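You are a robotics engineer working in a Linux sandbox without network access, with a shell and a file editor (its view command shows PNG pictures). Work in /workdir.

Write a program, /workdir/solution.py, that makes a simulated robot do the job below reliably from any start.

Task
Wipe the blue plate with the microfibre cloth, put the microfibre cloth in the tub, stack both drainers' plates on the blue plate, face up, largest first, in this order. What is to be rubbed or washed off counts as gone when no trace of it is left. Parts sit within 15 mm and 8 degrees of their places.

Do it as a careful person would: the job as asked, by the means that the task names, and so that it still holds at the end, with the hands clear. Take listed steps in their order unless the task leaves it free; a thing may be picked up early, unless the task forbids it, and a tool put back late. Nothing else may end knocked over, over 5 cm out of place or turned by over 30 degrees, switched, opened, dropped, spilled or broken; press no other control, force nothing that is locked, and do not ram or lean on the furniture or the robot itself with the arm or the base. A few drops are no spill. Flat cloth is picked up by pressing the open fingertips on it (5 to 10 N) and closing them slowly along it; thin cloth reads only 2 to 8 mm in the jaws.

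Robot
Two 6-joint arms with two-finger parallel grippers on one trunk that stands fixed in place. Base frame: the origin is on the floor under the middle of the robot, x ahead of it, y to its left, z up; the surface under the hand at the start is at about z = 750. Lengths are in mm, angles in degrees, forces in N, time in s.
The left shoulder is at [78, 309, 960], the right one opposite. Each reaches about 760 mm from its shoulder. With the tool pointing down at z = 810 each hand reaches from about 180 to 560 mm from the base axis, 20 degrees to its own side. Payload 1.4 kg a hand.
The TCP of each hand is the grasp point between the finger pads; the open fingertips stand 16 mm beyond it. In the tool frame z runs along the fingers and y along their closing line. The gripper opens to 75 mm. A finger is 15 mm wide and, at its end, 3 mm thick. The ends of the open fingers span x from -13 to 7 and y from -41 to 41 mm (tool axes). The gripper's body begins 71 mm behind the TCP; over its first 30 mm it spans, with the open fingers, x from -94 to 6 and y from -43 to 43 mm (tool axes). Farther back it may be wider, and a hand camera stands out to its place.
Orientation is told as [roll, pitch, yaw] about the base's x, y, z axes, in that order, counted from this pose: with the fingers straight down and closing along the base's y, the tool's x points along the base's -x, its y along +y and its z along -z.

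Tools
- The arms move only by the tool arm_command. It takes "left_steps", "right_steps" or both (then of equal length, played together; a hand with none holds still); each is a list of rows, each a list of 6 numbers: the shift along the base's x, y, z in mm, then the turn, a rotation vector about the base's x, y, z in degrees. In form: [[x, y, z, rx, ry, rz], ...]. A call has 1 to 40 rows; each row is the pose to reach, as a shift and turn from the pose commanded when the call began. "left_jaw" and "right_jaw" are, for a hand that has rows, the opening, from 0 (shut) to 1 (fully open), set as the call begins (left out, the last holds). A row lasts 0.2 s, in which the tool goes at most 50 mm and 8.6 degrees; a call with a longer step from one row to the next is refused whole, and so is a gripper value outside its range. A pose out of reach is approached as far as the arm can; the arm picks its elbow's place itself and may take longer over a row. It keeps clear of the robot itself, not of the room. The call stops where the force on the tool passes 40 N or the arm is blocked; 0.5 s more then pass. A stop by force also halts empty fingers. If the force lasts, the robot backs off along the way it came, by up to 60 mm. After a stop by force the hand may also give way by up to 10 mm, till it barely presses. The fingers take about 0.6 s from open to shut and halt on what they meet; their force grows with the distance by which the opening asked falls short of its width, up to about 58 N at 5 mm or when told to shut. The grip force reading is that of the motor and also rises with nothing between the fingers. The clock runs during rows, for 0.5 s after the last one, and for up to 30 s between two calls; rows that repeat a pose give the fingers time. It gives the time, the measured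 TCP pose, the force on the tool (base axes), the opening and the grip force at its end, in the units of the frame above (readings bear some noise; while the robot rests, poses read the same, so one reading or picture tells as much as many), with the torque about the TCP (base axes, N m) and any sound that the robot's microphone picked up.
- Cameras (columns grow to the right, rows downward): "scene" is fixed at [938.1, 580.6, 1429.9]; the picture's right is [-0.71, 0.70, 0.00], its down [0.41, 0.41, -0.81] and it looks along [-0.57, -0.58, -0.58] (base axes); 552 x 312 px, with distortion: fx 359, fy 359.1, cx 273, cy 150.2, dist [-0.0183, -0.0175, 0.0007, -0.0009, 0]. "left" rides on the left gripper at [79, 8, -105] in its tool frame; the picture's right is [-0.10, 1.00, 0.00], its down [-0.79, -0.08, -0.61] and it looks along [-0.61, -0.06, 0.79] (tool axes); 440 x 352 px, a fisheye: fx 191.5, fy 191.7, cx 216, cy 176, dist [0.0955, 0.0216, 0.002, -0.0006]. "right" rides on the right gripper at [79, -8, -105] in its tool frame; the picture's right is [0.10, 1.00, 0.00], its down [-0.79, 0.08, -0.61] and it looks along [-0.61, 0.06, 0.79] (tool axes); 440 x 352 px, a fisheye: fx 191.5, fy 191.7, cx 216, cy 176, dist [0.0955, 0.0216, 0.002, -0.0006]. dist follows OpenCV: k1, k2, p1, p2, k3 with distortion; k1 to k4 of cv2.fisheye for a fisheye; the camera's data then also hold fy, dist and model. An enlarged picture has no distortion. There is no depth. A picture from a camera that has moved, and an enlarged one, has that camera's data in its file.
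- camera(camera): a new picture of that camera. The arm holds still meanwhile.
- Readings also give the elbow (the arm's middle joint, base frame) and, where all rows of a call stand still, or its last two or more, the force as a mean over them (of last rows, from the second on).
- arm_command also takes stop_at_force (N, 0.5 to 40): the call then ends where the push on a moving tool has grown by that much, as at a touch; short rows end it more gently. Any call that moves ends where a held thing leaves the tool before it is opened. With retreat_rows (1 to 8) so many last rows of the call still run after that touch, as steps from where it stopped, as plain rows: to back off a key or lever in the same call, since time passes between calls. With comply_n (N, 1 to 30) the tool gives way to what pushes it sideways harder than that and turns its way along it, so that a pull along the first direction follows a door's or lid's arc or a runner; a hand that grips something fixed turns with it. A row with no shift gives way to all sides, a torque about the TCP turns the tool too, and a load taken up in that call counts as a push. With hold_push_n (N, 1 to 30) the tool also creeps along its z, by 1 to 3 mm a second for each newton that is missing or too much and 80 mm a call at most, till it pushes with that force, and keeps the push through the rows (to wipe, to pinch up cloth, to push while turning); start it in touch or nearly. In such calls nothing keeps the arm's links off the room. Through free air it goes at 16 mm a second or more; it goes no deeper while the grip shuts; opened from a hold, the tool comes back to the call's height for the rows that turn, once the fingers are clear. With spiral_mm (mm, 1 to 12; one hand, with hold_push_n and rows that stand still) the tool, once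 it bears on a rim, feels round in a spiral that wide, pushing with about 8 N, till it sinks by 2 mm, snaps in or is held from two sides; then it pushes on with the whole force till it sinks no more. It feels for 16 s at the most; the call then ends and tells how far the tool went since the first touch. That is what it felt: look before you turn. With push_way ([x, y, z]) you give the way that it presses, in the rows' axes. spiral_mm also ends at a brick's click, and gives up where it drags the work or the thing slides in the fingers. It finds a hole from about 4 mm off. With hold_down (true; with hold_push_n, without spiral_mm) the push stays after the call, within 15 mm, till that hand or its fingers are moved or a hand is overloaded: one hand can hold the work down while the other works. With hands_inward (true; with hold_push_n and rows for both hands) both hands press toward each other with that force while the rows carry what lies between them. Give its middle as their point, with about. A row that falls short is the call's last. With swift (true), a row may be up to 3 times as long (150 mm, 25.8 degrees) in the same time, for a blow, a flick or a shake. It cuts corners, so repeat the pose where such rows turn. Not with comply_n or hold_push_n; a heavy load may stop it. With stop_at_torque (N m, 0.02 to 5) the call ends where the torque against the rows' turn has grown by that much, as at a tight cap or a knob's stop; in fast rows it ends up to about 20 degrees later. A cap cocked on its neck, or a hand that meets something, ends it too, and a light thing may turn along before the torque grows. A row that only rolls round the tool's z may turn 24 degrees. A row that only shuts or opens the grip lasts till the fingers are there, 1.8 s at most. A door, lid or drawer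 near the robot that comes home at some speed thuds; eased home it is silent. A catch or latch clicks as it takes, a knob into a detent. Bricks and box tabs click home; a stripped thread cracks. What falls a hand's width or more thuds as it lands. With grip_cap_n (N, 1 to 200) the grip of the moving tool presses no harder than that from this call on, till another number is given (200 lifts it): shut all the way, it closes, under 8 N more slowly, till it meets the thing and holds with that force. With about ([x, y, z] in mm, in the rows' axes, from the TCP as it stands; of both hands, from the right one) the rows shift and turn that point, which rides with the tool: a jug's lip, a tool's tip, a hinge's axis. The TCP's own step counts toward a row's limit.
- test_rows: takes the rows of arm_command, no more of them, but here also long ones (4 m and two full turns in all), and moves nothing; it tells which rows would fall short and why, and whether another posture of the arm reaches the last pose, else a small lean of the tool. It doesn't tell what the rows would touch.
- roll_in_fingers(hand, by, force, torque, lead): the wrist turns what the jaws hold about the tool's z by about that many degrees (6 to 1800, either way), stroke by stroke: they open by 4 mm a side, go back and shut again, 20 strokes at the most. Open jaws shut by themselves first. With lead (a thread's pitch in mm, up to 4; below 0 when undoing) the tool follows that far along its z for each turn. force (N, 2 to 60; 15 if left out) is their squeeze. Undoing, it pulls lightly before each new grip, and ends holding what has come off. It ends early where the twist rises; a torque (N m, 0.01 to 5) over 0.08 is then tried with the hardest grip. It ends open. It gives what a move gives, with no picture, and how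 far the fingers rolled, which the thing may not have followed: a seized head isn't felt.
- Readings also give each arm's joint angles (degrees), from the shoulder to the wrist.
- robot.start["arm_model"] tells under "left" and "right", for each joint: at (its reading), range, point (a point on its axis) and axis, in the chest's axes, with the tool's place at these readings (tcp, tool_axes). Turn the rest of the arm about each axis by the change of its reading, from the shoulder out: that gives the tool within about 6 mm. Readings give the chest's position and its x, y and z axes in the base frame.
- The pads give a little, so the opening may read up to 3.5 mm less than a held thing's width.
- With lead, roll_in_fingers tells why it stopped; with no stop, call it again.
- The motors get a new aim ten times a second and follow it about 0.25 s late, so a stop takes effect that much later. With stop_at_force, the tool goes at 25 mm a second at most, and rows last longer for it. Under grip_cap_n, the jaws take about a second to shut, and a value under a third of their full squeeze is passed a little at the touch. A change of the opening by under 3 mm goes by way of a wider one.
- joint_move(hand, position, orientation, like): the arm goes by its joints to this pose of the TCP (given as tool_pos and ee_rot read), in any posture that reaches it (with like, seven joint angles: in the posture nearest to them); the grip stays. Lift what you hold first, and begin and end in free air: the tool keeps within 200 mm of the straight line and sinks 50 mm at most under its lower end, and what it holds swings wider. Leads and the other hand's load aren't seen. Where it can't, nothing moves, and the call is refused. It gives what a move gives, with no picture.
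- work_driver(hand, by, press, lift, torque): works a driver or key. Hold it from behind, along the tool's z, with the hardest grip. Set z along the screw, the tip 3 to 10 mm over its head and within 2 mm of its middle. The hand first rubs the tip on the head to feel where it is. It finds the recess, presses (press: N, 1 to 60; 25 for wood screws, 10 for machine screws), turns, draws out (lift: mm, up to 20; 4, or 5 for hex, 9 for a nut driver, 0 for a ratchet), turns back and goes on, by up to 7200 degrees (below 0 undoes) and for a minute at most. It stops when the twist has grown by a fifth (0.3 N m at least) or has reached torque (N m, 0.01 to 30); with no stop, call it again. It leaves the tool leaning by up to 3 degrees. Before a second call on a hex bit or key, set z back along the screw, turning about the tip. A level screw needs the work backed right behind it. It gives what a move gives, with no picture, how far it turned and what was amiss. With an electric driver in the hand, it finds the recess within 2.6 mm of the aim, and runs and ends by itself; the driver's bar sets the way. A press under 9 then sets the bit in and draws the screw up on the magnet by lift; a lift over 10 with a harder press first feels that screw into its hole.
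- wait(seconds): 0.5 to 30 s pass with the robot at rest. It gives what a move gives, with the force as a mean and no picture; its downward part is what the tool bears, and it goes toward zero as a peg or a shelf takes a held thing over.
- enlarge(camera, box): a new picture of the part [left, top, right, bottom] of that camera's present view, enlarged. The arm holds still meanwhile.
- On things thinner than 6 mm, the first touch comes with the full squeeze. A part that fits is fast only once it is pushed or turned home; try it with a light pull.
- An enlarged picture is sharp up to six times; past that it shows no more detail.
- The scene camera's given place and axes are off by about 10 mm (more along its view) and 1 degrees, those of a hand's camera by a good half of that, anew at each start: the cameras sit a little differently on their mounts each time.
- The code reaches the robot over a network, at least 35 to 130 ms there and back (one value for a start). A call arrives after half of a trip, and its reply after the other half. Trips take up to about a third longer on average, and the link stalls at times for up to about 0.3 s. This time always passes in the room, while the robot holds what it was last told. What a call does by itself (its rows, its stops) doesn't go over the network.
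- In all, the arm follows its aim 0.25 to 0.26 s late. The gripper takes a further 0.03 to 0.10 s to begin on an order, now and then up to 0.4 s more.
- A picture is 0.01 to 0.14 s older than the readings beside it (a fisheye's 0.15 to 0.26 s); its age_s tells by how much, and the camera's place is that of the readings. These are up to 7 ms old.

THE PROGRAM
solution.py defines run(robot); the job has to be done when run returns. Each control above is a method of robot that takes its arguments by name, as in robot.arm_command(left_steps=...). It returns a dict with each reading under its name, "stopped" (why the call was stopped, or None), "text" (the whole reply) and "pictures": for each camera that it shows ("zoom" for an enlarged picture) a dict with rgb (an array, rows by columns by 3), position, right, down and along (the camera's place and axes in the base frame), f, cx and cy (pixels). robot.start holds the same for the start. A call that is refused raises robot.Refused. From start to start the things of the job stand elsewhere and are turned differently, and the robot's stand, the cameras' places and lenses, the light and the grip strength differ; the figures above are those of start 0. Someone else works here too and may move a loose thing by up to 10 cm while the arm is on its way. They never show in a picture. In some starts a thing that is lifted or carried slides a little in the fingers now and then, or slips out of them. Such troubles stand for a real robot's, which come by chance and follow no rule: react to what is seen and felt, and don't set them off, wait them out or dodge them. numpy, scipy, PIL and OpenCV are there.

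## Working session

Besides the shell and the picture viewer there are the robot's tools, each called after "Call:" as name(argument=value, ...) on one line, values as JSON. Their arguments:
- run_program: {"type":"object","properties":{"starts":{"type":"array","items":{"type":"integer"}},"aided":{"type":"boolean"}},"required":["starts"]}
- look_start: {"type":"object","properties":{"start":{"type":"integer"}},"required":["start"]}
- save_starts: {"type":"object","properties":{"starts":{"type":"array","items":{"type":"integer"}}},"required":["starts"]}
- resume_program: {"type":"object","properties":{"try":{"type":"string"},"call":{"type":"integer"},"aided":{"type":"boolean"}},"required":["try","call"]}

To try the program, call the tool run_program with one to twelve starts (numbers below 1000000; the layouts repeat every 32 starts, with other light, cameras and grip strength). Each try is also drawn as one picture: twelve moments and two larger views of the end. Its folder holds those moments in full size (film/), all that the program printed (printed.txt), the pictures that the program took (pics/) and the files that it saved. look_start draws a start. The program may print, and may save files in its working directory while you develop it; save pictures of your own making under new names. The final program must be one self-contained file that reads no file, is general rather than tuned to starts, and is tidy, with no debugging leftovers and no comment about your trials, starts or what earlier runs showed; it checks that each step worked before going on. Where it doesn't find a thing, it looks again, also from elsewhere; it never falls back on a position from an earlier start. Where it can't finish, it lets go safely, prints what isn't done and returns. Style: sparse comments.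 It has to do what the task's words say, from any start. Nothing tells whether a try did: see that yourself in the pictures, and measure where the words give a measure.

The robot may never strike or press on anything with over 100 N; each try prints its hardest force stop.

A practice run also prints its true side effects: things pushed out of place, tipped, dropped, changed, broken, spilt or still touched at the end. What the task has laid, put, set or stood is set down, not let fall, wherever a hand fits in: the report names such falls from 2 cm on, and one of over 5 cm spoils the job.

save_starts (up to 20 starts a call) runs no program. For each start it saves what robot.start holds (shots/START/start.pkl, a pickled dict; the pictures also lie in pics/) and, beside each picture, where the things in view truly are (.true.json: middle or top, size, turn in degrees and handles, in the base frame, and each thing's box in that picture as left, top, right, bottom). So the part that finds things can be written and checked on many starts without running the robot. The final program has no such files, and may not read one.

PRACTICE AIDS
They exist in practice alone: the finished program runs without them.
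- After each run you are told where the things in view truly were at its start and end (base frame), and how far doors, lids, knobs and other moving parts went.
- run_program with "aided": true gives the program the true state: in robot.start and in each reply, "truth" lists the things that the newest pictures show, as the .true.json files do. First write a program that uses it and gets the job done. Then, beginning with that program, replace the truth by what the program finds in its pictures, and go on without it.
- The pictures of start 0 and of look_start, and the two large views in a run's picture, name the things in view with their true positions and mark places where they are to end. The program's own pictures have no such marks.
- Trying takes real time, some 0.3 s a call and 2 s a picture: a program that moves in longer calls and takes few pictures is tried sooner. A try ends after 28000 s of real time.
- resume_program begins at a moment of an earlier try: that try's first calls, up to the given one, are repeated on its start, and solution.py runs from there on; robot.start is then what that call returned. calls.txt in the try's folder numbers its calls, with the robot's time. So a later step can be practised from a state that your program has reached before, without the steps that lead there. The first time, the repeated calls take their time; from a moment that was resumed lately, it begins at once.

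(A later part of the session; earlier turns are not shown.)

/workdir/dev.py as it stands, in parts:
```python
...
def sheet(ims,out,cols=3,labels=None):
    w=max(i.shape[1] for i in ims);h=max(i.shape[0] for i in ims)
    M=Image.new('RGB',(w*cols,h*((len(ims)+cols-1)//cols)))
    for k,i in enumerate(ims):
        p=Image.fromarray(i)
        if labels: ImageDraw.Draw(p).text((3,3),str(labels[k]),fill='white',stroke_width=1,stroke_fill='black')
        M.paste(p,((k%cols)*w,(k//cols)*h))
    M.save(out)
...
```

View /workdir/pics/tubs045.png

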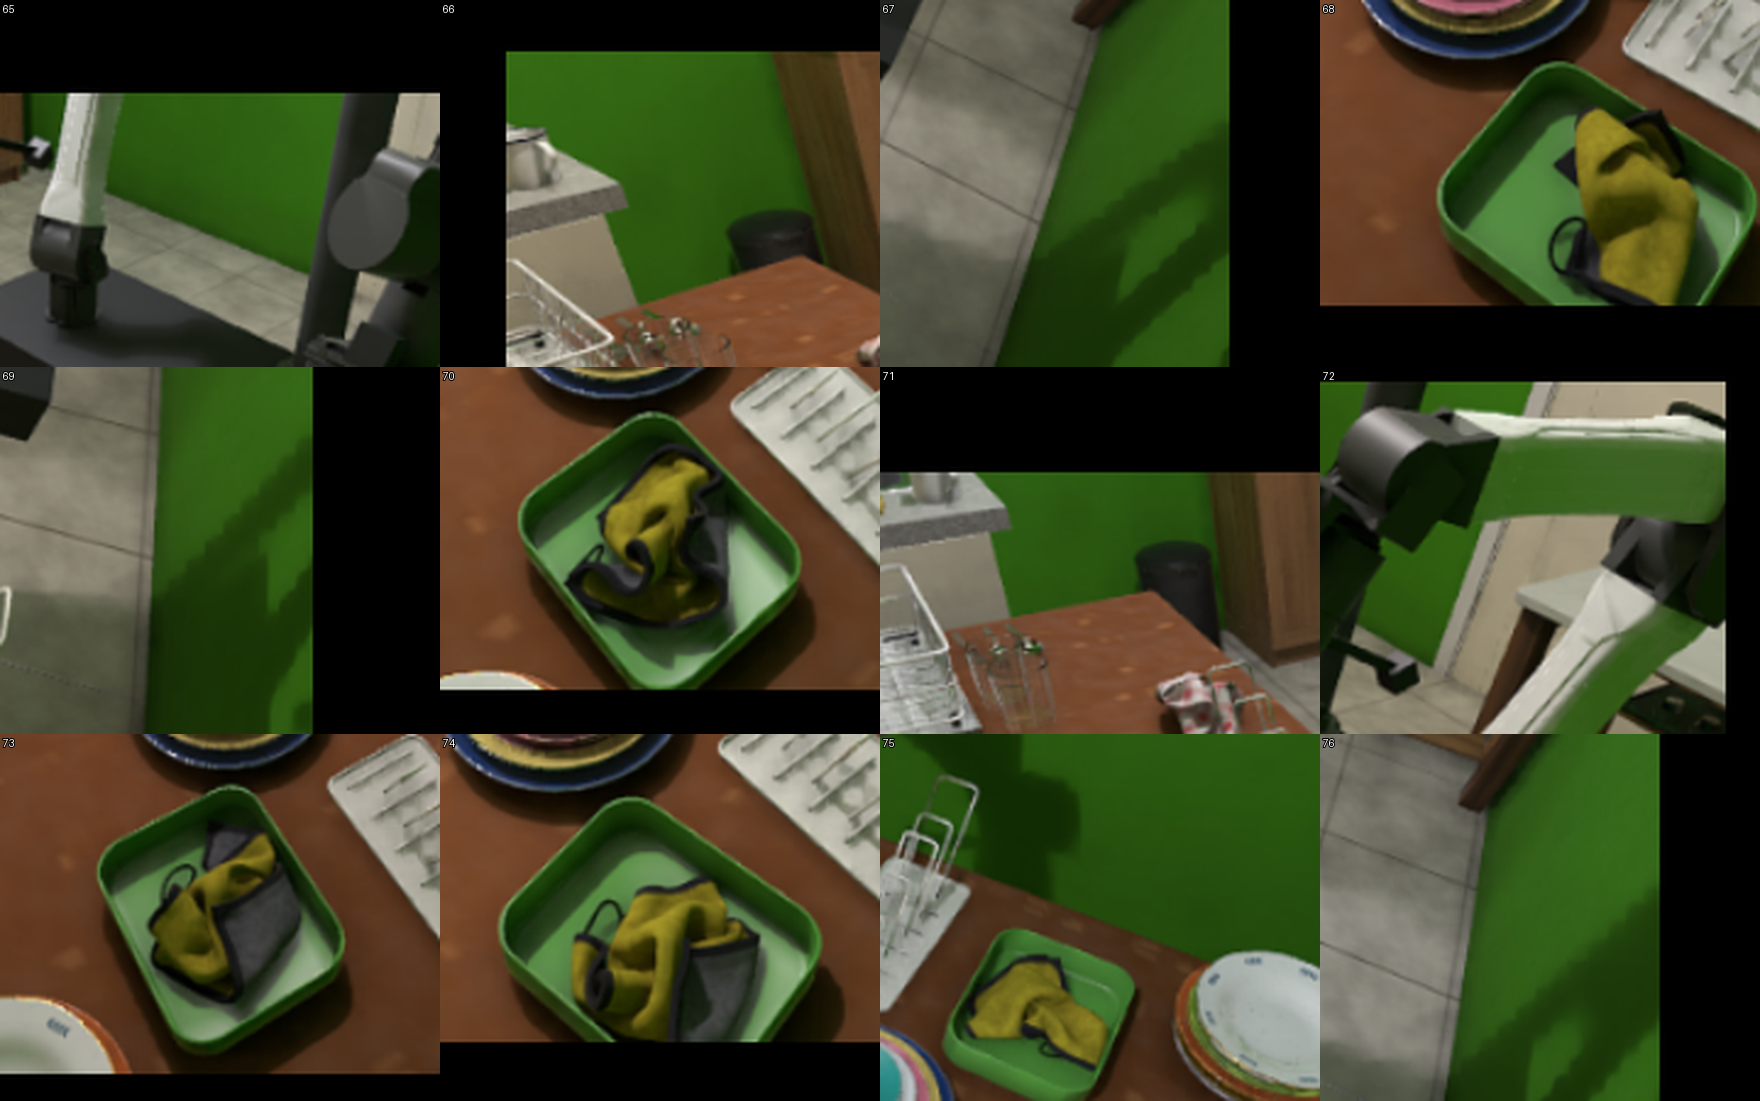

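```bash
cd /workdir && cat > tubs.py <<'E'
import glob,numpy as np,cv2
from PIL import Image
from dev import sheet
ims=[];lab=[]
for s in range(65,77):
    f=sorted(glob.glob(f'runs/045_start{s}/film/*.png'))[-1]
    im=Image.open(f).convert('RGB'); a=np.array(im)
    h=cv2.cvtColor(a,cv2.COLOR_RGB2HSV)
    m=((h[...,0]>22)&(h[...,0]<34)&(h[...,1]>180)&(h[...,2]>50)).astype(np.uint8)
    m=cv2.morphologyEx(m,cv2.MORPH_OPEN,np.ones((3,3),np.uint8))
    m=cv2.morphologyEx(m,cv2.MORPH_CLOSE,np.ones((9,9),np.uint8))
    n,l,st,c=cv2.connectedComponentsWithStats(m)
    k=1+np.argmax(st[1:,4]); x,y,w,hh=st[k,:4]; cx,cy=x+w//2,y+hh//2
    ims.append(np.array(im.crop((cx-100,cy-83,cx+100,cy+83)).resize((440,367),Image.LANCZOS))); lab.append(str(s))
sheet(ims,'pics/tubs045b.png',4,lab)
E
python3 tubs.py; ls runs/045_start68 runs/045_start68/film; ls runs/045_start68/pics | grep png | tail -60 | tr '\n' ' '
```

```text
runs/045_start68:
calls.txt
film
film.png
pics
printed.txt
solution.py

runs/045_start68/film:
00_0s.png
01_23s.png
02_47s.png
03_71s.png
04_92s.png
05_111s.png
06_136s.png
07_169s.png
08_211s.png
09_262s.png
10_327s.png
11_388s.png
057_left.png 059_left.png 062_left.png 071_scene.png 076_left.png 078_left.png 080_left.png 083_left.png 092_left.png 095_left.png 097_left.png 104_left.png 107_right.png 110_right.png 119_right.png 122_right.png 124_right.png 131_right.png 133_right.png 135_right.png 141_right.png 143_right.png 146_right.png 152_right.png 156_left.png 158_left.png 168_left.png 170_left.png 173_left.png 179_left.png 181_left.png 184_left.png 190_left.png 193_left.png 195_left.png 201_left.png 204_left.png 206_left.png 215_left.png 218_left.png 220_left.png 226_left.png 230_right.png 232_right.png 237_right.png 239_right.png 242_right.png 248_right.png 250_right.png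 252_right.png 262_right.png 264_right.png 266_right.png 273_right.png 276_left.png 278_left.png 287_left.png 289_left.png 291_left.png 298_left.png 
```

View /workdir/pics/tubs045b.png

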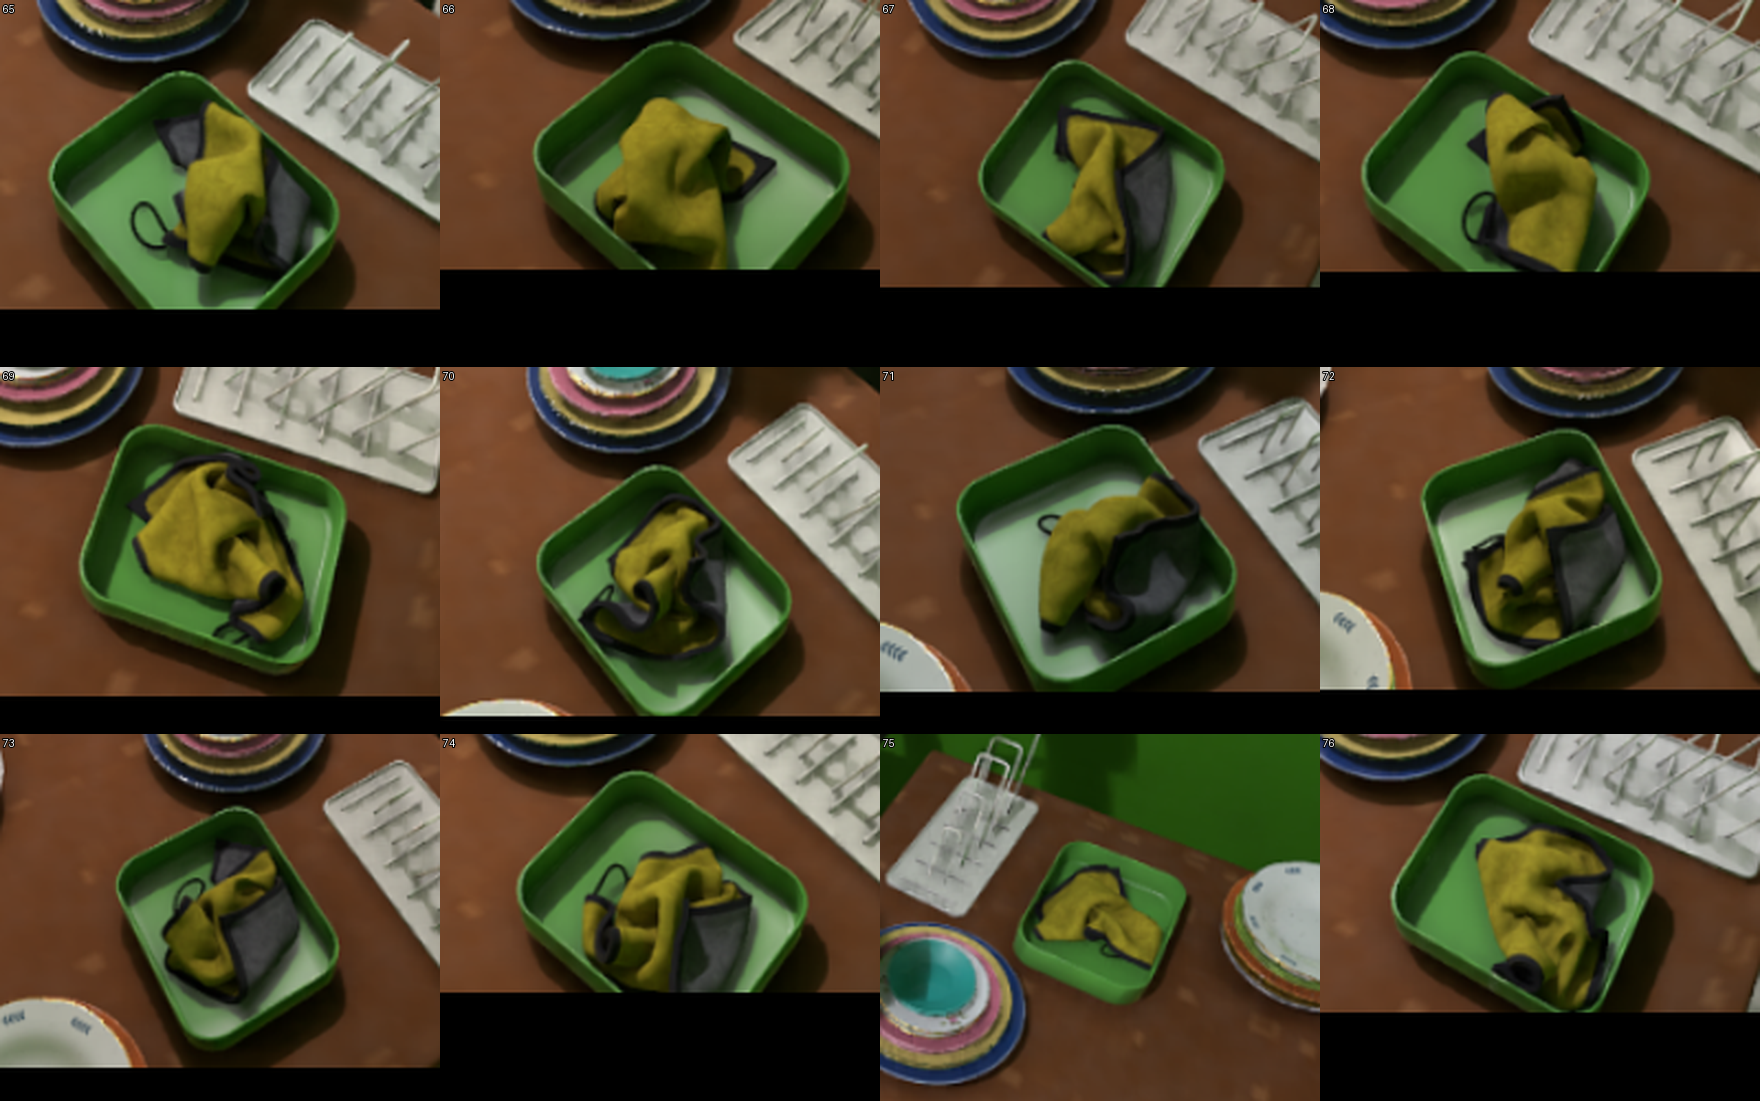

